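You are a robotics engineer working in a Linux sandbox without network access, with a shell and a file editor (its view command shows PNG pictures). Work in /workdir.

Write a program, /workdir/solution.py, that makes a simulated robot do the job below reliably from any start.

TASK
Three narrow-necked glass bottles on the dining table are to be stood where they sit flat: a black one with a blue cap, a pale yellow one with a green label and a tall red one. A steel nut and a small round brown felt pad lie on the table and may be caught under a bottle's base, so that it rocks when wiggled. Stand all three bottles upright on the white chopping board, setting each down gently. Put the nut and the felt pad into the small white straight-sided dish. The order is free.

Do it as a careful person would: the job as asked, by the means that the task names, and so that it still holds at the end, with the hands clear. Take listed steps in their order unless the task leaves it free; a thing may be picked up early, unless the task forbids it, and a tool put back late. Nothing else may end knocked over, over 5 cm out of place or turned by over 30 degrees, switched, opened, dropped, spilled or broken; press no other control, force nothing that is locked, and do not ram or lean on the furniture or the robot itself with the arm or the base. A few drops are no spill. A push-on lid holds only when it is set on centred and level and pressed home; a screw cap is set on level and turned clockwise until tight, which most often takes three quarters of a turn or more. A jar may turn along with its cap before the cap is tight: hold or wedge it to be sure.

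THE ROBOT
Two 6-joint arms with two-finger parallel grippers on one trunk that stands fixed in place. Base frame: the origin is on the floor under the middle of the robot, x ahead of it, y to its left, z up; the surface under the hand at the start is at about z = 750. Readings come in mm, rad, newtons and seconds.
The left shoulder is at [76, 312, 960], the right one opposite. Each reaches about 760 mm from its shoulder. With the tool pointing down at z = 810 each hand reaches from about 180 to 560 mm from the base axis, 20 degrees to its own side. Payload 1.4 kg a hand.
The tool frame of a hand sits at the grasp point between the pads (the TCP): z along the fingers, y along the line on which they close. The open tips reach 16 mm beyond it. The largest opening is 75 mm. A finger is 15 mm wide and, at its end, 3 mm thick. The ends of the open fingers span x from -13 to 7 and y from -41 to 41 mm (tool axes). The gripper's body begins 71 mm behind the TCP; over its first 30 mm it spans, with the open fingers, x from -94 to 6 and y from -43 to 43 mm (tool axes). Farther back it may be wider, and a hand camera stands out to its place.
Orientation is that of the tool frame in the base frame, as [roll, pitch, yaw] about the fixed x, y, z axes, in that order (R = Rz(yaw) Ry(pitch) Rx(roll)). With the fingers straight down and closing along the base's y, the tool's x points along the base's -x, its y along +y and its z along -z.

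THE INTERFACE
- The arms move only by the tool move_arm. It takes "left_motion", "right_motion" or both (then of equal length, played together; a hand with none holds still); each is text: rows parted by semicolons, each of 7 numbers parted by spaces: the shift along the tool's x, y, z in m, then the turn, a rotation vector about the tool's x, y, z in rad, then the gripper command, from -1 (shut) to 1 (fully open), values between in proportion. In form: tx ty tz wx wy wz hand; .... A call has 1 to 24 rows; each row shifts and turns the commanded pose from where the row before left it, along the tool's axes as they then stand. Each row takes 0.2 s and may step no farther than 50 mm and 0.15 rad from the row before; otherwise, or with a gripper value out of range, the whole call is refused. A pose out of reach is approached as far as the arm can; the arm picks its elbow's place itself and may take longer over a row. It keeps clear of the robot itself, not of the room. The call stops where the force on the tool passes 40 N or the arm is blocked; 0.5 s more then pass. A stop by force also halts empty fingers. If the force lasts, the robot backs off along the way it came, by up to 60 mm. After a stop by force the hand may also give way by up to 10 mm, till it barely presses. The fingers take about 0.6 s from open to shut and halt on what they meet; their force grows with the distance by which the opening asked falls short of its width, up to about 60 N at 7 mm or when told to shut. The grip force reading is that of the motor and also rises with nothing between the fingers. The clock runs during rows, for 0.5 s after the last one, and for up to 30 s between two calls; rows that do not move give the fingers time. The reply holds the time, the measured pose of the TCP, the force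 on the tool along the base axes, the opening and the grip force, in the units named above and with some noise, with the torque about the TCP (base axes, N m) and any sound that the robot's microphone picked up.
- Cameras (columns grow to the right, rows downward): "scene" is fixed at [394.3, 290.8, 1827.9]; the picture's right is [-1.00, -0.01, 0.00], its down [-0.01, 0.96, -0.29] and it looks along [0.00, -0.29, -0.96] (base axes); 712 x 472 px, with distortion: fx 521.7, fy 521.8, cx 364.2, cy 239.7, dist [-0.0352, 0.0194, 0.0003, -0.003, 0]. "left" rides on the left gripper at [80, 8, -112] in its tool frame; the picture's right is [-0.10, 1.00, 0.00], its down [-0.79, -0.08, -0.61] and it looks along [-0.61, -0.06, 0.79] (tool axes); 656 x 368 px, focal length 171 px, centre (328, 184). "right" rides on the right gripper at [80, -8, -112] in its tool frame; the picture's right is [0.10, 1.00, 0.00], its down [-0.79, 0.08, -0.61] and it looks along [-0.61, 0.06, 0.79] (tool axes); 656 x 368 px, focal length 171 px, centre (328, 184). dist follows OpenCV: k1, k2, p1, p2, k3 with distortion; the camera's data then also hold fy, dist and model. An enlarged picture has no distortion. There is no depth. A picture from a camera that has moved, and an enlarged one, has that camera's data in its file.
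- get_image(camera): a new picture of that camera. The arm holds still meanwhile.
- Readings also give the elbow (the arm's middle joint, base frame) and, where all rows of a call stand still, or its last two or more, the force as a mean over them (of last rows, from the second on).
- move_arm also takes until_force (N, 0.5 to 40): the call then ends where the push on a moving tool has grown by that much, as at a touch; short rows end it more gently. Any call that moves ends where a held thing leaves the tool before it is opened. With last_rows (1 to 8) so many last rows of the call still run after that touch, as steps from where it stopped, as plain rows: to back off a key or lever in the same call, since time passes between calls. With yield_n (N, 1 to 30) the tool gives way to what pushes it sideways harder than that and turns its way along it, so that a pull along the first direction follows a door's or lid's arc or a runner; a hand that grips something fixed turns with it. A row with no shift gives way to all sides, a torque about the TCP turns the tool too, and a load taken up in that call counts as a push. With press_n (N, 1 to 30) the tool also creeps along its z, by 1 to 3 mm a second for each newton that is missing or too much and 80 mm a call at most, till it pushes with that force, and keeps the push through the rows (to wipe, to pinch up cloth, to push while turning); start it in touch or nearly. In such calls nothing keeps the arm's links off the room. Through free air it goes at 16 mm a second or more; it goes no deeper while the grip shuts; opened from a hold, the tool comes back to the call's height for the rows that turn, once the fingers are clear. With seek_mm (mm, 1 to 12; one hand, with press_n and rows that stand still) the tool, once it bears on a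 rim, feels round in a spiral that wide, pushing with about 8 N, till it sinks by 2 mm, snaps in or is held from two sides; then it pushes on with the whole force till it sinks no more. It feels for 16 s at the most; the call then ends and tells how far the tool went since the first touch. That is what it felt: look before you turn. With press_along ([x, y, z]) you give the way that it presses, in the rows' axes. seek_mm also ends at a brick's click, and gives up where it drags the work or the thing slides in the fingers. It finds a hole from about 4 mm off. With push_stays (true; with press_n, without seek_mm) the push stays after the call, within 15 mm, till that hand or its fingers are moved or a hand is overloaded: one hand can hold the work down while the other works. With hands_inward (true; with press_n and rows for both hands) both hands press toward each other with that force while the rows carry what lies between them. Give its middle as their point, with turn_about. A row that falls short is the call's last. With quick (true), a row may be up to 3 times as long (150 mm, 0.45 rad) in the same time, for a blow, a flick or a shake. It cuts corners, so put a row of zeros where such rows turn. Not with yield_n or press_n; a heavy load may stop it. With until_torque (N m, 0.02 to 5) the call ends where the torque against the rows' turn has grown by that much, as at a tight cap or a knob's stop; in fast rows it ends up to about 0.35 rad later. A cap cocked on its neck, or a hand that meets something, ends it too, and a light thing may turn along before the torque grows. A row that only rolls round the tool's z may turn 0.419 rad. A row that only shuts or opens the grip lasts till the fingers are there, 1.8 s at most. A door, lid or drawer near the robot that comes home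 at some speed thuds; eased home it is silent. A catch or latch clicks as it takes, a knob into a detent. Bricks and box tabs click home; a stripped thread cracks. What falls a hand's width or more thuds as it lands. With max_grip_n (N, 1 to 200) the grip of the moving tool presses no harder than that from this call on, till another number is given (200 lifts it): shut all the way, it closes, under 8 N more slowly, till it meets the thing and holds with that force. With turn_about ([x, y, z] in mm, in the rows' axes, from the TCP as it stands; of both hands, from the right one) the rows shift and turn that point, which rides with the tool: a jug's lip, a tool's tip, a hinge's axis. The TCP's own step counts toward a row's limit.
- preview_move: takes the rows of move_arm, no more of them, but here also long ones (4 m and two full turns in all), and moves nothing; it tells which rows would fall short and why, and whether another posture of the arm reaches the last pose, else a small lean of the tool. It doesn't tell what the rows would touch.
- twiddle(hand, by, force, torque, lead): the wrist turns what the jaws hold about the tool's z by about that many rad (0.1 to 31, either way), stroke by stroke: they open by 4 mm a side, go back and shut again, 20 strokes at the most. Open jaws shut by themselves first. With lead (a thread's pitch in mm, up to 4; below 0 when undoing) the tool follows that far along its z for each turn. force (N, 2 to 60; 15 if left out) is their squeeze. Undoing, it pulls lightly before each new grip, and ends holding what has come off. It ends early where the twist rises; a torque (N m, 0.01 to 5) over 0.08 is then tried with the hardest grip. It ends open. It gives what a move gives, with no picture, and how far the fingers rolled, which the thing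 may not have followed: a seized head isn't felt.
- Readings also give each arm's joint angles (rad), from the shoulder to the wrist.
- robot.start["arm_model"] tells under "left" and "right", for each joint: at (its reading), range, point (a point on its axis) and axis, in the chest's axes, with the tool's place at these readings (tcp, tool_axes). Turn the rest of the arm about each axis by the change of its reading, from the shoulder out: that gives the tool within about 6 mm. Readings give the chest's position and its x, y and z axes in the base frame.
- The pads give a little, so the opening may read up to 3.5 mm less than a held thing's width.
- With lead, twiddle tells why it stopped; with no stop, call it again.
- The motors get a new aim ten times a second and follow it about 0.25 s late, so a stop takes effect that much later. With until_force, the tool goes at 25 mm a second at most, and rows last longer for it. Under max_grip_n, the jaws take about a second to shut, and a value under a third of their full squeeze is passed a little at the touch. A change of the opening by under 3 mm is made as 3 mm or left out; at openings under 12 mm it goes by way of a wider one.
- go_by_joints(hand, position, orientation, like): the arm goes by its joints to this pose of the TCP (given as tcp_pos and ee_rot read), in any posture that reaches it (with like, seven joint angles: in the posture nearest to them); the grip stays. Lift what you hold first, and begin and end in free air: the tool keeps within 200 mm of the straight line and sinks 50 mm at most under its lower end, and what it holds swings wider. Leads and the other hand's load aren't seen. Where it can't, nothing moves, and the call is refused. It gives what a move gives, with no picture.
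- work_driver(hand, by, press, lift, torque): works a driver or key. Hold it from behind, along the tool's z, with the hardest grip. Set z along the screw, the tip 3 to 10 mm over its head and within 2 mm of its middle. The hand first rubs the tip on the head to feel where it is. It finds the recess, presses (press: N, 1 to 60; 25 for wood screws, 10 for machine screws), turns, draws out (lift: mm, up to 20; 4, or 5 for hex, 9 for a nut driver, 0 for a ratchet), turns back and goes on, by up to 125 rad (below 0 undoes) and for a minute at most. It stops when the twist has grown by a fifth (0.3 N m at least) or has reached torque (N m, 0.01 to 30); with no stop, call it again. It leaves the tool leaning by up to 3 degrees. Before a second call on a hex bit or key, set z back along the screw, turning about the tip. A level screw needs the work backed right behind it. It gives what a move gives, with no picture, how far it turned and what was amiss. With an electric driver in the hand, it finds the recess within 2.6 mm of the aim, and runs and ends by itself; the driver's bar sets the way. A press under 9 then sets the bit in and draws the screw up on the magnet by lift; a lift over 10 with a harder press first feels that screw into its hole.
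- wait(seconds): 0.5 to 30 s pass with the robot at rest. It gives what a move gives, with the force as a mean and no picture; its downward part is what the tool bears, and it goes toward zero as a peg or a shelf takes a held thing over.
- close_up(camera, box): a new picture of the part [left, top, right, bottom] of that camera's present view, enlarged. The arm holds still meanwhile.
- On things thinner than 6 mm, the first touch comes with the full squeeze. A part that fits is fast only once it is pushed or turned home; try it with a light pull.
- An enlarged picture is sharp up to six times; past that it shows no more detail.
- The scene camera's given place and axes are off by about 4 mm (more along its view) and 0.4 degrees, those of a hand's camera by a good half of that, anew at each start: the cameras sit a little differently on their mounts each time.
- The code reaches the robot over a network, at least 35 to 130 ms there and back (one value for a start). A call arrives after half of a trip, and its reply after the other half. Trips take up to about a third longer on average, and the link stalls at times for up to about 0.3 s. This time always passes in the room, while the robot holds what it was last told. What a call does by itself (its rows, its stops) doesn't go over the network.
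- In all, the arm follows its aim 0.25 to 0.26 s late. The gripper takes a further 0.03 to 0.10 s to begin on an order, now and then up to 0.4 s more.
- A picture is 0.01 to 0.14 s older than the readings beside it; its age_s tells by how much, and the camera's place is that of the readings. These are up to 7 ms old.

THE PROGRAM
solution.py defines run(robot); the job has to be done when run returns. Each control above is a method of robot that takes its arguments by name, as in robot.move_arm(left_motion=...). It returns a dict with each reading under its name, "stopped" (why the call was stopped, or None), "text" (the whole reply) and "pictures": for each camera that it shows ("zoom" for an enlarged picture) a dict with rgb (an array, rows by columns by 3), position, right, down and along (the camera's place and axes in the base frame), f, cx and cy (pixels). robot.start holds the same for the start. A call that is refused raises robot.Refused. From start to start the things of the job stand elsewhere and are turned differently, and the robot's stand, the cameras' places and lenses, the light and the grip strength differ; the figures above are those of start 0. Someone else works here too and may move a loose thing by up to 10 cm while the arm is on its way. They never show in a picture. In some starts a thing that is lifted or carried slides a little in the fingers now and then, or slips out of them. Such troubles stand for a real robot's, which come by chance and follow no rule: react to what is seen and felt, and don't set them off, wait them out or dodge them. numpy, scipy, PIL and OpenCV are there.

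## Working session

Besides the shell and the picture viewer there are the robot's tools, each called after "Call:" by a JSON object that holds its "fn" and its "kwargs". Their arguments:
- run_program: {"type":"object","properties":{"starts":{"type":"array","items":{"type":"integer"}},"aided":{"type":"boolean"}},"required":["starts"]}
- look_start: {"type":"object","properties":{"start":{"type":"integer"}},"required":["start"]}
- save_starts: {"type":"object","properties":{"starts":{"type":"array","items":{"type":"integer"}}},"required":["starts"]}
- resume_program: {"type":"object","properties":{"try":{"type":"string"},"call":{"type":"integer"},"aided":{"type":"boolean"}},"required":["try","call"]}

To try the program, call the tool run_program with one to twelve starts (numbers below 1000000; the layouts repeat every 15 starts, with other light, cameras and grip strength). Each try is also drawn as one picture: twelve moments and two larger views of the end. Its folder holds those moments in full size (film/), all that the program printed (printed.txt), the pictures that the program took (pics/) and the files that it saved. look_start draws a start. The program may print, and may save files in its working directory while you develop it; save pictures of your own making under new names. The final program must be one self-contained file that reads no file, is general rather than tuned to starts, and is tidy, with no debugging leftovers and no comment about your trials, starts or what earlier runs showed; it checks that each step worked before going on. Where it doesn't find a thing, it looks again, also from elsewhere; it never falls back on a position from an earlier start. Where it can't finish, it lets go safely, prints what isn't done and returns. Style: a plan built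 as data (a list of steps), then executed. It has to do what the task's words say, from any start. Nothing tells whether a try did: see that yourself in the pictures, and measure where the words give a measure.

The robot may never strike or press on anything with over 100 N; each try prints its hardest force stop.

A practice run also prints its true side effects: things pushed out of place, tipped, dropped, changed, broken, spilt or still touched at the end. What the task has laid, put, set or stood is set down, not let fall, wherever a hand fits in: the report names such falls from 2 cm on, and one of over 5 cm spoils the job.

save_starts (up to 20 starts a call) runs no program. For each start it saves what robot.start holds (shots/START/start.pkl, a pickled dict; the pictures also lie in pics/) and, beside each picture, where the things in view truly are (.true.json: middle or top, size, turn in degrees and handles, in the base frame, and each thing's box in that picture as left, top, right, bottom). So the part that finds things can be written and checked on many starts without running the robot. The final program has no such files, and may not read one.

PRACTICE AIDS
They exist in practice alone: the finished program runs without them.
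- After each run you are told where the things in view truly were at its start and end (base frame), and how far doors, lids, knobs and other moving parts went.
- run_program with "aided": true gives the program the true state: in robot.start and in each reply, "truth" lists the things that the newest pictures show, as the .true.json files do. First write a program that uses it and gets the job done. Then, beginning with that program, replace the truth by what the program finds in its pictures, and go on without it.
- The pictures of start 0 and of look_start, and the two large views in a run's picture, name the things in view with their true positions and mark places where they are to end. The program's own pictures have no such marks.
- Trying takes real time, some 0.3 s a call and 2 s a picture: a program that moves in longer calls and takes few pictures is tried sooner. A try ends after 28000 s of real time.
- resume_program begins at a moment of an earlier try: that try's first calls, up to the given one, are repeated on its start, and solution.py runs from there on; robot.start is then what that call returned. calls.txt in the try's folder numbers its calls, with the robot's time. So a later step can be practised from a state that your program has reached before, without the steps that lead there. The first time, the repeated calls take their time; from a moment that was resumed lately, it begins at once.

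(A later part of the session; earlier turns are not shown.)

```bash
cd /workdir; cat src/10_head.py src/30_plan.py
```

```text
"""Stand three bottles on the chopping board and put the nut and the felt pad in the dish.

The fixed camera surveys the table, a planner turns the survey into a list of steps, and
each step is guided by a hand camera and checked afterwards.  Units: mm, rad, base frame.
"""
import copy
import itertools
from collections import namedtuple

import cv2
import numpy as np
from scipy import ndimage
from scipy.optimize import least_squares
from scipy.spatial.transform import Rotation, Slerp

UP = np.array([0.0, 0.0, 1.0])
TABLE = 750.0

Bottle = namedtuple("Bottle", "radius height fill weight cap_colour liquid_colour")
BOTTLES = {"black bottle": Bottle(25, 170, 65, 3.3, "blue", "black"),
           "yellow bottle": Bottle(28, 190, 75, 3.9, "black", "yellow"),
           "red bottle": Bottle(34, 250, 110, 6.0, "yellow", "red")}
Small = namedtuple("Small", "radius height width")
SMALLS = {"felt pad": Small(10.6, 4, 21), "nut": Small(7.5, 6.5, 13)}
CAP_RADIUS, CAP_HEIGHT = 15.7, 16.3
BOARD_HALF, BOARD_HEIGHT = np.array([140.0, 100.0]), 11.0
BOARD_HOLE = 98.0  # the hand hole lies beyond this, along the board from its middle
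DISH_RADIUS, DISH_HEIGHT, DISH_FLOOR = 42.0, 45.0, 6.0
CLUTTER_HEIGHT = 100.0  # allowed for other things on the table


class Trouble(Exception):
    """A step did not work out."""


def unit(v):
    return v / np.linalg.norm(v, axis=-1, keepdims=True)


def rotation(vector):
    return Rotation.from_rotvec(vector).as_matrix()


def rotation_vector(matrix):
    return Rotation.from_matrix(matrix).as_rotvec()


def at_height(xy, z):
    xy = np.asarray(xy, float)[..., :2]
    return np.concatenate([xy, np.broadcast_to(z, xy.shape[:-1])[..., None]], -1)


def heading(angle):
    return np.stack([np.cos(angle), np.sin(angle)], -1)


# ---------------------------------------------------------------- planning

GRIP_DEPTH = 17.0  # the TCP grips a bottle this far under the top of its cap
BOTTLE_VIEW = 80.0  # stand-off along the fingers from which the hand camera looks at a cap
CARRY_GAP = 12.0  # a carried bottle passes this far above the board
SMALL_VIEW = 70.0  # height of the fingertips for looking at a small thing or at the dish
SMALL_OPENING = 50.0
RIM_PASS = DISH_HEIGHT + 10  # height of the fingertips over the dish's rim
SPOT_GAP = 40.0  # room wanted between bottles on the board
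NO_GO = 1000.0

# A board's yaw points to its hand hole; its flat part ends at the distance back behind its middle.
Board = namedtuple("Board", "centre yaw back")
BottleStep = namedtuple("BottleStep", "name hand pitch pick_yaw place_yaw spot cost")
SmallStep = namedtuple("SmallStep", "name hand pick_yaw pick_pitch drop_yaw drop_pitch cost")


class Layout:
    """What a survey found: places by name, the board, and posts for everything else."""

    def __init__(self, places=(), board=None, clutter=()):
        self.places, self.board, self.clutter = dict(places), board, np.reshape(clutter, (-1, 4))

    def moved(self, name, xy):
        return Layout({**self.places, name: np.asarray(xy)}, self.board, self.clutter)

    def without(self, name):
        return Layout({key: xy for key, xy in self.places.items() if key != name}, self.board, self.clutter)

    def filled_from(self, other):
        """With what only the other layout has, once that is fitted onto the things that both have."""
        pairs = [(xy, self.places[name]) for name, xy in other.places.items()
                 if name in self.places and np.linalg.norm(xy - self.places[name]) < 70]
        pairs = np.reshape(pairs, (-1, 2, 2)) @ (1, 1j)
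        middles = pairs.sum(0) / max(len(pairs), 1)
        theirs, ours = (pairs - middles).T
        factor = 1 + (ours - theirs) @ theirs.conj() / (abs(theirs) @ abs(theirs) + 60**2)

        def fitted(xy):
            point = middles[1] + factor * (xy @ (1, 1j) - middles[0])
            return np.array([point.real, point.imag])

        board = other.board and Board(fitted(other.board.centre), other.board.yaw + np.angle(factor), other.board.back)
        places = {name: fitted(xy) for name, xy in other.places.items()}
        return Layout({**places, **self.places}, self.board or board, self.clutter)

    def agrees_with(self, other):
        pairs = [(self.places[name], other.places[name]) for name in self.places.keys() & other.places.keys()
                 if name not in SMALLS or not (self.done(name) and other.done(name))]
        return (self.places.keys() == other.places.keys() and self.board is other.board
                and all(np.linalg.norm(here - there) < 10 for here, there in pairs))

    def to_board(self, xy):
        along = heading(self.board.yaw)
        return (xy - self.board.centre) @ np.array([along, [-along[1], along[0]]]).T

    def from_board(self, uv):
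        along = heading(self.board.yaw)
        return self.board.centre + uv @ np.array([along, [-along[1], along[0]]])

    def board_margin(self, xy):
        """Distance from a point to the nearest edge of the board's flat part; below 0 outside."""
        u, v = np.moveaxis(self.to_board(xy), -1, 0)
        return np.minimum(np.minimum(u + self.board.back, BOARD_HOLE - u), BOARD_HALF[1] - abs(v))

    def off_board(self, xy):
        """How far a point lies outside the board's outline; below 0 inside."""
        return (abs(self.to_board(xy)) - BOARD_HALF).max(-1)

    def foot_level(self, xy):
        return TABLE + BOARD_HEIGHT * (self.board is not None and self.off_board(xy) < 0)

    def is_flat(self, xy, radius):
        """Whether a foot of that radius would rest neither on an edge of the board nor on a small thing."""
        gaps = [np.linalg.norm(xy - self.places[name]) - SMALLS[name].radius for name in SMALLS if name in self.places]
        return min([max(self.off_board(xy), self.board_margin(xy)), *gaps]) > radius

    def done(self, name):
        if name not in self.places:
            return False
        if name in BOTTLES:
            return self.board is not None and self.board_margin(self.places[name]) > BOTTLES[name].radius
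        return "dish" in self.places and np.linalg.norm(self.places[name] - self.places["dish"]) < DISH_RADIUS - 4

    def posts(self, *leave_out):
        """The standing things as upright cylinders: x, y, radius, top."""
        posts = []
        for name, xy in self.places.items():
            if name in leave_out:
                continue
            if name in BOTTLES:
                radius, top = BOTTLES[name].radius, self.foot_level(xy) + BOTTLES[name].height
                posts += [(*xy, radius, top - 90), (*xy, radius / 2 + 9, top - 68), (*xy, CAP_RADIUS, top)]
            elif name == "dish":
                posts.append((*xy, DISH_RADIUS, TABLE + DISH_HEIGHT))
        return np.array(posts).reshape(-1, 4)

    def clutter_near(self, points, distance):
        apart = np.linalg.norm(self.clutter[:, None, :2] - np.reshape(points, (-1, 2)), axis=-1)
        return self.clutter[apart.min(1) < distance]


def shortfall(value, wanted):
    return np.maximum(0.0, 1 - value / wanted) ** 2


def pose_cost(hand, tcp, axes, posts, clutter, opening=FULL_OPENING):
    """Cost of a run of poses (last but one axis): nearness to the arm's limits and to things."""
    q, slack = joints_for(hand, tcp, axes)
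    margin = np.minimum(q - JOINT_LOW, JOINT_HIGH - q).min(-1)
    gap = np.minimum(clearance(hand, q, posts, opening), own_clearance(hand, q))
    cost = 20 * shortfall(slack, 30) + 20 * shortfall(margin, 0.3) + 60 * shortfall(gap, 30)
    cost += 10 * np.minimum(shortfall(clearance(hand, q, clutter, opening), 20), 2)
    return (cost + NO_GO * ((slack < 5) | (margin < 0.08) | (gap < 2))).max(-1)


def along_path(corners, step):
    """Evenly spaced points along a polyline."""
    corners = np.asarray(corners, float)
    run = np.concatenate([[0], np.cumsum(np.linalg.norm(np.diff(corners, axis=0), axis=1))])
    stations = np.linspace(0, run[-1], int(run[-1] / step) + 2)
    return np.stack([np.interp(stations, run, axis) for axis in corners.T], -1)


def low_path(start, end, radius, posts, clutter):
    """Path over the table, with one bend at most, for something of that radius; and its cost."""
    span = end - start
    across = unit(np.array([-span[1], span[0]]) + 1e-9)
    bends = np.array([start + t * span + s * across for t in (0.1, 0.3, 0.5, 0.7, 0.9) for s in range(-160, 161, 20)])
    t = np.linspace(0, 1, 16)[:, None, None]
    points = np.concatenate([start + t * (bends - start), bends + t * (end - bends)])

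    def gap_to(things):
        if len(things) == 0:
            return np.full(points.shape[:2], 999.0)
        return (np.linalg.norm(points[:, :, None] - things[:, :2], axis=-1) - things[:, 2]).min(-1) - radius

    gap = gap_to(posts)
    length = np.linalg.norm(bends - start, axis=1) + np.linalg.norm(end - bends, axis=1)
    tightest = min(6.0, gap[0, 0] - 1, gap[-1, 0] - 1)
    cost = length / 40 + 100 * shortfall(gap, 40).mean(0) + NO_GO * (gap.min(0) < tightest)
    cost += 40 * np.minimum(shortfall(gap_to(clutter), 25), 2).mean(0)
    best = cost.argmin()
    return np.array([start, bends[best], end]), cost[best]


def bottle_path(layout, name, start, spot):
    """Path for a carried bottle and the level of its foot: just over the board where there is room."""
    posts, clutter = layout.posts(name), layout.clutter_near([start, (start + spot) / 2, spot], 220)
    options = []
    for level, extra in ((TABLE + BOARD_HEIGHT + CARRY_GAP, 0), (TABLE + DISH_HEIGHT + 20, 60)):
        path, cost = low_path(start, spot, BOTTLES[name].radius, posts[posts[:, 3] > level - 10], clutter)
        options.append((cost + extra, level, path))
    return min(options, key=lambda option: option[0])


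def bearing(hand, xy):
    offset = xy - ARM_BASE[hand][:2]
    return np.arctan2(offset[..., 1], offset[..., 0])


def carry_yaws(hand, points, first, last):
    """Tool yaws along a path: they follow the arm's swing and go over from first to last."""
    swing = bearing(hand, points[:, :2])
    return swing + np.linspace(first - swing[0], last - swing[-1], len(points))


def repeat_cost(tried, name, hand, yaws):
    """Cost of taking a thing from a side that has been tried before."""
    sides = [step.pick_yaw for step in tried if (step.name, step.hand) == (name, hand)]
    return 4 * (abs(np.subtract.outer(yaws, sides)) < 0.4).sum(-1) ** 2


def plan_bottle(layout, name, spot, tried):
    """The cheapest way to take one bottle to a spot."""
    start, grip = layout.places[name], BOTTLES[name].height - GRIP_DEPTH
    path_cost, level, path = bottle_path(layout, name, start, spot)
    posts, clutter = layout.posts(name), layout.clutter_near(path, 200)
    pitches, turns = np.radians([10, 20, 30, 40, 50, 60]), np.radians([0, 15, -15, 30, -30, 45, -45, 60, -60])
    back = np.array([0, 0.5, 1])[:, None] * BOTTLE_VIEW
    points = at_height(along_path(path, 25), level + grip)
    best = None
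    for hand in ARM_BASE:
        ends = []
        for xy, foot in ((start, layout.foot_level(start)), (spot, TABLE + BOARD_HEIGHT)):
            yaws = bearing(hand, xy) + turns
            axes = np.repeat(tool_axes(yaws, pitches[:, None])[:, :, None], len(back), 2)
            cost = pose_cost(hand, at_height(xy, foot + grip) - back * axes[..., 2], axes, posts, clutter)
            cost += 4 * abs(turns) + (xy is start) * repeat_cost(tried, name, hand, yaws)
            ends.append((yaws[cost.argmin(1)], cost.min(1)))
        for pitch, pick_yaw, pick_cost, place_yaw, place_cost in zip(pitches, *ends[0], *ends[1]):
            cost = path_cost + pick_cost + place_cost + 6 * abs(pitch - np.radians(33))
            if best is None or cost < best.cost:
                axes = tool_axes(carry_yaws(hand, points, pick_yaw, place_yaw), pitch)
                cost += pose_cost(hand, points, axes, posts, clutter, 2 * CAP_RADIUS)
                if best is None or cost < best.cost:
                    best = BottleStep(name, hand, pitch, pick_yaw, place_yaw, spot, cost)
    return best


def spot_sets(layout, names, count):
    """Promising and mutually different sets of spots on the board, one spot for each name."""
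    grid = np.array([(u, v) for u in np.arange(-100, 61, 16.0) for v in np.arange(-60, 61, 20.0)])
    grid = layout.from_board(grid)
    others = {name: thing.radius for name, thing in {**BOTTLES, **SMALLS}.items()
              if name in layout.places and name not in names}
    cost = np.zeros((len(grid),) * len(names))
    for i, name in enumerate(names):
        radius, start = BOTTLES[name].radius, layout.places[name]
        margin = layout.board_margin(grid) - radius
        own = 60 * shortfall(margin, 32) + NO_GO * (margin < 10) + np.linalg.norm(grid - start, axis=1) / 40
        reach = np.linalg.norm(grid - ARM_BASE["left" if start[1] > 0 else "right"][:2], axis=1)
        own += np.maximum(0, reach - 600) / 10
        for other, size in others.items():
            gap = np.linalg.norm(grid - layout.places[other], axis=1) - radius - size
            own += 60 * shortfall(gap, SPOT_GAP) + NO_GO * (gap < 10)
        cost += own.reshape([-1 if k == i else 1 for k in range(len(names))])
        for j in range(i):
            gap = np.linalg.norm(grid[:, None] - grid, axis=-1) - radius - BOTTLES[names[j]].radius
            pair = 60 * shortfall(gap, SPOT_GAP) + NO_GO * (gap < 10)
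            cost += pair.reshape([len(grid) if k in (i, j) else 1 for k in range(len(names))])
    sets = []
    for flat in np.argsort(cost, axis=None)[:3000]:
        spots = grid[list(np.unravel_index(flat, cost.shape))]
        if cost.flat[flat] >= NO_GO or len(sets) == count:
            break
        if all(np.linalg.norm(spots - other, axis=1).max() > 35 for other in sets):
            sets.append(spots)
    return [dict(zip(names, spots)) for spots in sets]


def plan_bottles(layout, names, tried):
    """Steps for the named bottles, in the order and to the spots that leave the most room."""
    best, best_cost = [], np.inf
    for spots in spot_sets(layout, names, 5) if names else []:
        known = {}
        for order in itertools.permutations(names):
            state, steps = layout, []
            for i, name in enumerate(order):
                key = (name, frozenset(order[:i]))
                if key not in known:
                    known[key] = plan_bottle(state, name, spots[name], tried)
                steps.append(known[key])
                state = state.moved(name, spots[name])
                if sum(step.cost for step in steps) >= best_cost:
                    break
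            else:
                best, best_cost = steps, sum(step.cost for step in steps)
    return [step for step in best if step.cost < NO_GO]


def tcp_over(point, axes):
    """The TCP that puts the middle of the fingertips over a point, their lowest corner at its level."""
    return point - TIP * axes[..., 2] + 7 * abs(axes[..., 2, 0])[..., None] * UP


def drop_point(dish, yaw, pitch):
    """Where the fingertips go so that the wedge of the fingers is centred in the dish."""
    return dish - 30 * np.tan(pitch - np.radians(67))[..., None] * heading(yaw)


def sight_cost(tcp, axes, target, posts):
    """Cost of posts in the way of the hand camera, over a run of poses."""
    camera = tcp + axes @ CAMERA
    line = target + np.linspace(0.03, 0.5, 12)[:, None] * (camera - target)[..., None, :]
    aside = np.linalg.norm(line[..., None, :2] - posts[:, :2], axis=-1) - posts[:, 2]
    gap = np.maximum(aside, line[..., 2:] - posts[:, 3]).min((-1, -2, -3), initial=999)
    return 40 * np.minimum(shortfall(gap, 25), 3)


def plan_small(layout, name, tried):
    """The cheapest way to take the nut or the pad to the dish."""
    start, dish = layout.places[name], layout.places["dish"]
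    clutter = layout.clutter_near([start, dish], 200)
    turns, rises = np.radians(np.arange(-105, 106, 15)), np.array([0, 0.5, 1]) * SMALL_VIEW
    best = None
    for hand in ARM_BASE:
        ends = []
        for xy, pitches, weight in ((start, [90, 82, 74, 65, 55, 45], 60), (dish, [76, 68, 84, 60, 50], 10)):
            pitch, turn = (a.ravel() for a in np.meshgrid(np.radians(pitches), turns))
            yaw = bearing(hand, xy) + turn
            axes = np.repeat(tool_axes(yaw, pitch)[:, None], len(rises), 1)
            if xy is start:
                tips, posts, opening = at_height(xy, layout.foot_level(xy)), layout.posts(), SMALL_OPENING
            else:
                tips = at_height(drop_point(xy, yaw, pitch), TABLE + 10)[:, None]
                posts, opening = layout.posts("dish"), 30
            tcp = tcp_over(tips + rises[:, None] * UP, axes)
            cost = pose_cost(hand, tcp, axes, posts, clutter, opening) + 3 * abs(turn) + weight * abs(pitch - pitch[0])
            if xy is start:
                cost += sight_cost(tcp, axes, tips, posts) + repeat_cost(tried, name, hand, yaw)
            ends += [(yaw[cost.argmin()], pitch[cost.argmin()], cost.min())]
        cost = ends[0][2] + ends[1][2]
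        if best is None or cost < best.cost:
            best = SmallStep(name, hand, *ends[0][:2], *ends[1][:2], cost)
    return best


def small_path(layout, step, start, dish):
    """Tool poses that carry a small thing low over the table and then just over the dish's rim."""
    end = drop_point(dish, step.drop_yaw, step.drop_pitch)
    across = unit(np.array([start[1] - end[1], end[0] - start[0]]) + 1e-9)
    options = []
    for bend in (0, 50, -50, 100, -100, 160, -160):
        path = along_path([start, (start + end) / 2 + bend * across, end], 12)
        level = TABLE + np.interp(np.linalg.norm(path - dish, axis=1), (65, 100), (RIM_PASS, 25))
        axes = tool_axes(carry_yaws(step.hand, path, step.pick_yaw, step.drop_yaw),
                         np.linspace(step.pick_pitch, step.drop_pitch, len(path)))
        tcp = tcp_over(at_height(path, level), axes)
        cost = pose_cost(step.hand, tcp, axes, layout.posts("dish"), layout.clutter_near(path, 200), 25)
        options.append((cost + abs(bend) / 20, tcp, axes))
    return min(options, key=lambda option: option[0])


def make_plan(layout, names, tried):
    """The list of steps for the named things.  A small thing goes before the bottles if it has more room then."""
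    bottles = plan_bottles(layout, [name for name in names if name in BOTTLES], tried) if layout.board else []
    first, last, later = [], [], layout
    for step in bottles:
        later = later.moved(step.name, step.spot)
    for name in SMALLS:
        if name in names and "dish" in layout.places:
            early, late = plan_small(layout, name, tried), plan_small(later, name, tried)
            if early.cost + 3 < late.cost:
                first.append(early)
            else:
                last.append(late)
    return [step for step in first + bottles + last if step.cost < NO_GO]


def route(hand, first, last, posts):
    """Joint angles along the freest of a few ways from one posture to another."""
    def raised(q, by):
        tcp, axes = arm_points(hand, q)[3:]
        higher, slack = joints_for(hand, tcp + by * UP, axes)
        return [higher] if slack > 3 and np.all((higher > JOINT_LOW + 0.05) & (higher < JOINT_HIGH - 0.05)) else []

    def exits(q):
        rises = [[], raised(q, 60), raised(q, 130), raised(q, 200)]
        return [rise + tuck for rise in rises for tuck in ([], [tucked(q[0])])]

    best, best_cost = None, np.inf
    for leave, arrive in itertools.product(exits(first), exits(last)):
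        q = along_path([first, *leave, *arrive[::-1], last], 0.06)
        cost = 0.1 * len(q)
        for gap, wanted in ((clearance(hand, q, posts), 70), (own_clearance(hand, q), 25)):
            cost += 10 * shortfall(gap, wanted).sum() + NO_GO * (gap.min() < min(8, gap[0], gap[-1]) - 1)
        if cost < best_cost:
            best, best_cost = q, cost
    return best
```

```bash
cd /workdir; cat src/40_cam.py src/45_match.py src/50_find.py
```

```text
# ---------------------------------------------------------------- pictures

class View:
    """A picture with its camera; twist and then shift take the camera as read to where it truly is."""

    def __init__(self, picture, twist=np.eye(3), shift=np.zeros(3)):
        self.rgb = np.ascontiguousarray(picture["rgb"])
        self.position = twist @ np.asarray(picture["position"], float) + shift
        self.axes = np.array([picture[key] for key in ("right", "down", "along")], float) @ twist.T
        self.focal = np.array([picture["f"], picture.get("fy", picture["f"])], float)
        self.centre = np.array([picture["cx"], picture["cy"]], float) - 0.5
        self.dist = np.asarray(picture.get("dist", np.zeros(5)), float)
        self.size = np.array(self.rgb.shape[1::-1])

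    def project(self, points):
        local = (np.asarray(points) - self.position) @ self.axes.T
        x, y = np.moveaxis(local[..., :2] / np.maximum(local[..., 2:], 1e-3), -1, 0)
        k1, k2, p1, p2, k3 = self.dist
        r2 = np.minimum(x * x + y * y, 2.0)
        radial = 1 + r2 * (k1 + r2 * (k2 + r2 * k3))
        return np.stack([x * radial + 2 * p1 * x * y + p2 * (r2 + 2 * x * x),
                         y * radial + 2 * p2 * x * y + p1 * (r2 + 2 * y * y)], -1) * self.focal + self.centre

    def rays(self, pixels):
        flat = (np.reshape(pixels, (-1, 1, 2)) - self.centre) / self.focal
        flat = cv2.undistortPoints(flat, np.eye(3), self.dist).reshape(np.shape(pixels))
        return at_height(flat, 1.0) @ self.axes

    def on_level(self, pixels, z):
        rays = self.rays(pixels)
        return self.position + rays * (z - self.position[2]) / rays[..., 2:]

    def sees(self, points, border=0):
        pixels = self.project(points)
        return np.all((pixels >= border) & (pixels <= self.size - 1 - border), -1)

    def sample(self, points):
        """The picture's colours at a grid of points (rows, columns, 3)."""
        pixels = np.clip(self.project(points), -1e4, 1e4).astype(np.float32)
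        middle = pixels[len(pixels) // 2, pixels.shape[1] // 2 - 1:][:2]
        blur = np.clip(0.4 * np.linalg.norm(middle[0] - middle[1]), 0.1, 2.5)
        return cv2.remap(cv2.GaussianBlur(self.rgb.astype(np.float32), (0, 0), blur), pixels, None, cv2.INTER_LINEAR,
                         borderMode=cv2.BORDER_REPLICATE)

    def merged(self, close_ups, zoom=3):
        """This view enlarged, with close-ups of it pasted in."""
        large = copy.copy(self)
        large.rgb = cv2.resize(self.rgb, None, fx=zoom, fy=zoom, interpolation=cv2.INTER_CUBIC)
        large.focal, large.centre, large.size = self.focal * zoom, (self.centre + 0.5) * zoom - 0.5, self.size * zoom
        coarse = (np.stack(np.meshgrid(*map(np.arange, self.size // 4)), -1) + 0.5) * 4 - 0.5
        points = self.position + self.rays(coarse)
        for part in close_ups:
            pixels = cv2.resize(part.project(points).astype(np.float32), large.size)
            inside = cv2.inRange(pixels, (2, 2), (float(part.size[0] - 3), float(part.size[1] - 3)))
            sharp = cv2.remap(part.rgb, pixels, None, cv2.INTER_LINEAR)
            exposure = np.array(cv2.mean(large.rgb, inside)) / np.maximum(cv2.mean(sharp, inside), 1)
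            cv2.copyTo(cv2.multiply(sharp, tuple(exposure)), inside, large.rgb)
        return large

    def box_around(self, point, reach, zoom=6.0):
        """Box for a close-up that shows everything within reach of a point."""
        pixels = self.project(point + reach * np.concatenate([np.eye(3), -np.eye(3), self.axes, -self.axes]))
        low, high = pixels.min(0), pixels.max(0)
        half = np.clip(((high - low) / self.size).max(), 1 / zoom, 1) * self.size / 2
        middle = np.clip((low + high) / 2, half, self.size - half)
        return [int(round(v)) for v in (*(middle - half), *(middle + half))]


def room_twist(view, guess, room_yaw=0.0):
    """The turn of the camera that lines up the picture's straight edges with the room's three axes."""
    grey = (16 * np.sqrt(cv2.cvtColor(view.rgb, cv2.COLOR_RGB2GRAY).astype(np.float32))).astype(np.uint8)
    found = cv2.createLineSegmentDetector(cv2.LSD_REFINE_STD, 1.0).detect(grey)[0]
    ends = np.zeros((0, 2, 2)) if found is None else found.reshape(-1, 2, 2).astype(float)
    length = np.linalg.norm(ends[:, 0] - ends[:, 1], axis=1)
    middle = ends.mean(1) / view.size
    keep = (length > 14) & ~((abs(middle[:, 0] - 0.5) < 0.22) & (middle[:, 1] > 0.55))
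    if keep.sum() < 20:
        return guess
    rays, length = view.rays(ends[keep]), length[keep]
    room = rotation(room_yaw * UP).T

    def misses(turn):
        normals = np.cross(rays.mean(1)[:, None], room @ rotation(turn))
        normals /= np.linalg.norm(normals @ view.axes[:2].T, axis=-1, keepdims=True)
        return abs(np.einsum("nkj,nj->nk", normals, rays[:, 0])).min(1) * view.focal[0]

    turn = rotation_vector(guess)
    for angle, loss in ((0.06, "cauchy"), (0.03, "cauchy"), (0.015, "arctan"), (0.008, "arctan")):
        scale = np.maximum(angle * length / 2, 0.25)
        turn = least_squares(lambda t: misses(t) / scale, turn, loss=loss).x
    return rotation(turn)


def ramp(value, zero, one):
    return np.clip((value - zero) / (one - zero), 0, 1)


def level_grid(low, high, step, z):
    rows, columns = (np.arange(a, b + step / 2, step) for a, b in zip(low[:2], high[:2]))
    return at_height(np.stack(np.meshgrid(rows, columns, indexing="ij"), -1), z)


def white_of(rgb):
    """The colour of the brightest pale parts among some pixels."""
    rgb = rgb.reshape(-1, 3)
    palest = rgb.min(1)
    return np.maximum(np.median(rgb[palest >= np.percentile(palest, 95)], 0), 120) + 4


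def colours(rgb, white):
    """For each colour that matters, how much each pixel is of it (0 to 1)."""
    r, g, b = np.moveaxis((rgb + 4) / white, -1, 0).astype(np.float32)
    warm, sunny = np.log(r / g), np.log(g / b)
    neutral = ramp(abs(warm), 0.18, 0.1) * ramp(abs(sunny), 0.33, 0.2)
    return {"white": neutral * ramp(g, 0.4, 0.6),
            "wood": ramp(warm, 0.06, 0.13) * ramp(warm, 0.9, 0.7) * ramp(sunny - warm, 0.35, 0.2) * ramp(g, 0.9, 0.75),
            "blue": ramp(b - r, 0.03, 0.08) * ramp(sunny, 0.02, -0.03),
            "black": neutral * ramp(g, 0.85, 0.72) * ramp(b - r, 0.1, 0.05),
            "yellow": ramp(sunny - 1.3 * np.maximum(warm, 0), 0.02, 0.1) * ramp(sunny, 0.04, 0.1) * ramp(g, 0.08, 0.15),
            "red": ramp(warm - sunny, 0.2, 0.4)}


def squared_gradient(rgb, blur):
    """The colour gradient (row + i column), squared; hue weighs more than brightness, which shadows change."""
    smooth = cv2.GaussianBlur(np.log(rgb + 12), (0, 0), blur)
    smooth -= 0.7 * smooth.mean(-1, keepdims=True)
    return ((cv2.Sobel(smooth, -1, 0, 1) + 1j * cv2.Sobel(smooth, -1, 1, 0)) ** 2).sum(-1)


def edge_field(rgb, blur, floor):
    """Squared gradients whose size levels off at 1, from floor times the common size on."""
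    field = squared_gradient(rgb, blur)
    return field / (abs(field) + floor * np.percentile(abs(field), 40) + 1e-5)


def correlate(image, kernel):
    return cv2.filter2D(np.ascontiguousarray(image, np.float32), -1, kernel, borderType=cv2.BORDER_CONSTANT)


def outline_match(field, outline):
    """How well the edges follow a closed outline (complex: row + i column) laid round each pixel."""
    reach = int(abs(outline).max()) + 2
    normals = 1j * (np.roll(outline, 1) - np.roll(outline, -1))
    kernel = np.zeros((2 * reach + 1,) * 2, complex)
    cells = np.rint(outline + reach * (1 + 1j))
    np.add.at(kernel, (cells.real.astype(int), cells.imag.astype(int)), normals**2 / abs(normals) / abs(normals).sum())
    return correlate(field.real, kernel.real) + correlate(field.imag, kernel.imag)


def ring_mean(image, inner, outer):
    """The mean over a ring (radii in pixels) round each pixel."""
    distance = np.hypot(*np.mgrid[-int(outer):int(outer) + 1, -int(outer):int(outer) + 1])
    ring = (distance >= inner) & (distance <= outer)
    return correlate(image, ring / ring.sum())


def shape_mean(image, outline):
    """The mean within an outline round each pixel."""
    reach = int(abs(outline).max()) + 2
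    corners = np.rint(np.stack([outline.imag, outline.real], -1) + reach).astype(np.int32)
    shape = cv2.fillPoly(np.zeros((2 * reach + 1,) * 2), [corners], 1)
    return correlate(image, shape / shape.sum())


def circle(radius):
    return radius * np.exp(2j * np.pi * np.arange(240) / 240)


Found = namedtuple("Found", "point score")


def best_of(points, score):
    index = np.unravel_index(score.argmax(), score.shape)
    return Found(points[index], float(score[index]))


# ---------------------------------------------------------------- finding things

WORK_LOW, WORK_HIGH = np.array([220.0, -560.0]), np.array([840.0, 560.0])  # the part of the table within reach


def table_white(view):
    points = level_grid(WORK_LOW + 60, WORK_HIGH - 60, 5, TABLE)
    return white_of(view.sample(points)[view.sees(points)])


def find_board(view, white):
    """A white oblong with wood round it and in its hand hole.  With the hole hidden, neither end is used."""
    step = 4.0
    points = level_grid(WORK_LOW, WORK_HIGH + 60, step, TABLE + BOARD_HEIGHT / 2)
    colour = colours(view.sample(points), white)
    evidence = (colour["white"] - colour["wood"]) * view.sees(points)
    offsets = level_grid((-200, -200), (200, 200), step, 0)
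    found = []
    for yaw in np.radians(np.arange(0, 360, 3)):
        u, v, _ = np.moveaxis(offsets @ rotation(yaw * UP), -1, 0)
        outside = np.maximum(abs(u) - BOARD_HALF[0], abs(v) - BOARD_HALF[1])
        kernel = np.clip(-outside / step, -1, 1) * np.where(abs(outside) < 20, 1, 0.15 * (outside < 0))
        kernel[np.hypot((u - BOARD_HOLE - 14) / 12, v / 38) < 1] = -2
        centre, score = best_of(points, correlate(evidence, kernel / abs(kernel).sum()))
        found.append((score, yaw, centre))
    score, yaw, centre = max(found, key=lambda candidate: candidate[0])
    hole = level_grid((BOARD_HOLE + 8, -24), (BOARD_HOLE + 20, 24), 2, 0) @ rotation(yaw * UP).T
    at_hole, opposite = (colours(view.sample(centre + end * hole), white)["wood"].mean() for end in (1, -1))
    return Found(Board(centre[:2], yaw, BOARD_HALF[0] if at_hole - opposite > 0.3 else BOARD_HOLE), score)


def find_bottle(view, white, bottle):
    """The round top of a cap of the right colour, over a liquid of the right colour."""
    step = 1.6
    points = level_grid(WORK_LOW, WORK_HIGH, step, TABLE + BOARD_HEIGHT / 2 + bottle.height)
    rgb, radius = view.sample(points), CAP_RADIUS / step
    edges = edge_field(rgb, 0.6, 6)
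    score = outline_match(edges, circle(radius)) - 0.3 * ring_mean(abs(edges), 0, 0.6 * radius)
    score *= ramp(ring_mean(colours(rgb, white)[bottle.cap_colour], 0, 0.8 * radius), 0.2, 0.8)
    if bottle.liquid_colour != "black":
        liquid = colours(view.sample(at_height(points, TABLE + bottle.fill)), white)[bottle.liquid_colour]
        score *= 0.5 + 0.5 * ramp(ring_mean(liquid, 0, bottle.radius / step), 0.1, 0.35)
    return best_of(points, score * view.sees(points))


def find_dish(view, white):
    """A round rim with white inside it and mostly not outside."""
    step = 1.6
    points = level_grid(WORK_LOW - 60, WORK_HIGH + 60, step, TABLE + DISH_HEIGHT)
    rgb, radius = view.sample(points), DISH_RADIUS / step
    pale = colours(rgb, white)["white"]
    score = outline_match(edge_field(rgb, 1.0, 6), circle(radius))
    score *= ramp(ring_mean(pale, 0.75 * radius, radius), 0.1, 0.5)
    score -= 0.3 * ring_mean(pale, 1.1 * radius, 1.3 * radius)
    return best_of(points, score * view.sees(points))


def small_match(edges, name, scale):
    """The felt pad is a plain disc and the nut a ring; scale is in pixels a millimetre."""
    if name == "nut":
        return (outline_match(edges, circle(6.8 * scale)) + outline_match(edges, circle(3.3 * scale))) / 2
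    return outline_match(edges, circle(SMALLS[name].radius * scale)) - 0.3 * ring_mean(abs(edges), 0, 8 * scale)


def find_small(view, white, name):
    """The nut or the pad from afar, where what lies round it counts too."""
    step, small = 0.6, SMALLS[name]
    points = level_grid(WORK_LOW, WORK_HIGH, step, TABLE + small.height)
    rgb = view.sample(points)
    score, colour = small_match(edge_field(rgb, 0.7 / step, 3), name, 1 / step), colours(rgb, white)
    ground = ring_mean(colour["wood"] + colour["white"], (small.radius + 3) / step, (small.radius + 12) / step)
    score *= ramp(ground, 0.2, 0.55)
    if name == "nut":
        hole, face, beyond = (ring_mean(np.log(rgb + 12), a / step, b / step) for a, b in ((0, 2), (4.2, 6), (8, 10)))
        score *= ramp((unit(face - hole + 1e-4) * unit(face - beyond + 1e-4)).sum(-1), -2.0, 0.0)
    else:
        score *= ramp(ring_mean(colour["wood"], 0, 8 / step), -0.5, 0.5)
    return best_of(points, score * view.sees(points))


def best_size(view, points, match):
    """The best match over a range of sizes; a thing that looks larger is that much nearer."""
    found = []
    for size in np.arange(0.88, 1.15, 0.02):
        point, score = best_of(points, match(size) * view.sees(points))
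        found.append(Found(view.position + (point - view.position) / size, score))
    return max(found, key=lambda candidate: candidate.score)


def find_small_close(view, top, name, reach):
    """The top of the nut or the pad, near where it is expected."""
    step = 0.4
    points = level_grid(top - reach - 14, top + reach + 14, step, top[2])
    edges = edge_field(view.sample(points), 0.7 / step, 3)
    return best_size(view, points, lambda size: small_match(edges, name, size / step))


def find_clutter(view, white, layout):
    """Posts that cover whatever else stands on the table."""
    step = 5.0
    points = level_grid(WORK_LOW, WORK_HIGH + 60, step, TABLE + 20)
    other = (cv2.GaussianBlur(colours(view.sample(points), white)["wood"], (0, 0), 1.0) < 0.4) & view.sees(points)
    other[:np.argmax(other.mean(1) < 0.5) + 4] = False
    if layout.board:
        other &= layout.off_board(points[..., :2]) > 25
    for x, y, radius, top in layout.posts():
        for z in np.linspace(TABLE, top, 6):
            seen_at = view.on_level(view.project([x, y, z]), TABLE + 20)
            other &= np.linalg.norm(points - seen_at, axis=-1) > 1.25 * radius + 10
    posts, room = [], ndimage.distance_transform_edt(other) * step
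    while room.max() > 14 and len(posts) < 60:
        centre, radius = best_of(points, room)
        posts.append((*centre[:2], radius, TABLE + CLUTTER_HEIGHT))
        room[np.linalg.norm(points - centre, axis=-1) < radius + step] = 0
    return np.array(posts).reshape(-1, 4)


def find_cap(view, top, colour, reach, shaded=False):
    """The top of a cap seen from the side, near where it is expected; its width tells the distance."""
    step, middle = 0.4, top - CAP_HEIGHT / 2 * UP
    ahead = unit(middle - view.position)
    right = unit(np.cross(ahead, UP))
    plane = np.array([np.cross(ahead, right), right])
    points = middle + level_grid((-reach - 15, -reach - 25), (reach + 15, reach + 25), step, 0)[..., :2] @ plane
    rgb = view.sample(points)
    r, g, b = np.moveaxis(np.log(rgb + 6), -1, 0)
    if colour == "yellow":
        like = np.maximum(ramp(g - b - 1.3 * (r - g), 0.1, 0.3), shaded * ramp(r, 3.7, 3.2))
    else:
        like = ramp(r, 4.3, 3.7) * ramp(r - b, 0.5, 0.3)
    rim = CAP_RADIUS * heading(np.linspace(0, 2 * np.pi, 60))
    rays = np.concatenate([at_height(rim, z) for z in (-CAP_HEIGHT / 2, CAP_HEIGHT / 2)]) + middle - view.position
    flat = rays @ plane.T / (rays @ ahead)[:, None] * np.linalg.norm(middle - view.position) / step
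    hull = cv2.convexHull(flat.astype(np.float32))[:, 0]
    outline = along_path([*hull, hull[0]], 0.7)[:-1] @ [1, 1j]
    edges, score = edge_field(rgb, 1.0, 0.5), 0
    for scale in np.linspace(0.88, 1.16, 8):
        inside, around = (shape_mean(like, size * scale * outline) for size in (0.85, 1.4))
        match = outline_match(edges, scale * outline) * ramp(inside, 0.2, 0.9)
        score = np.maximum(score, match + (inside - around) / 4)
    score[:, :50] = score[:, -50:] = score[:20] = score[-20:] = 0
    row, column = np.unravel_index((score * view.sees(points)).argmax(), score.shape)
    band = slice(row - 10, row + 11)
    sharpness = np.sqrt(np.median(np.maximum(0, -squared_gradient(rgb, 1.0).real[band]), 0))
    rise = np.convolve(like[band].mean(0), np.repeat([1, -1], 5) / 5, "same")
    sides = []
    for side in (-1, 1):
        columns = np.clip(column + side * np.arange(28, 54), 0, len(rise) - 1)
        sides.append(points[row, columns[(np.sqrt(sharpness) * (0.4 - side * rise))[columns].argmax()]])
    ray = np.mean(sides, 0) - view.position
    distance = CAP_RADIUS / np.sin(np.arccos(unit(ray) @ unit(sides[0] - view.position)))
    return Found(view.position + distance * unit(ray) + CAP_HEIGHT / 2 * UP, score[row, column])


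def find_rim(view, centre, reach):
    """The dish from close by: its rim is a thin bright ring, whose size tells the distance."""
    step, radius = 0.5, DISH_RADIUS - 1.5
    points = level_grid(centre - reach - 50, centre + reach + 50, step, centre[2])
    brightness = cv2.GaussianBlur(np.log(view.sample(points).min(-1) + 12), (0, 0), 1.0)
    ridge = ramp(cv2.morphologyEx(brightness, cv2.MORPH_TOPHAT, np.ones((11, 11))), 0.03, 0.15)

    def match(size):
        inner, rim, outer = (ring_mean(ridge, (r - 1) * size / step, (r + 1) * size / step)
                             for r in (radius - 4, radius, radius + 4))
        return rim - (inner + outer) / 2

    return best_size(view, points, match)
```

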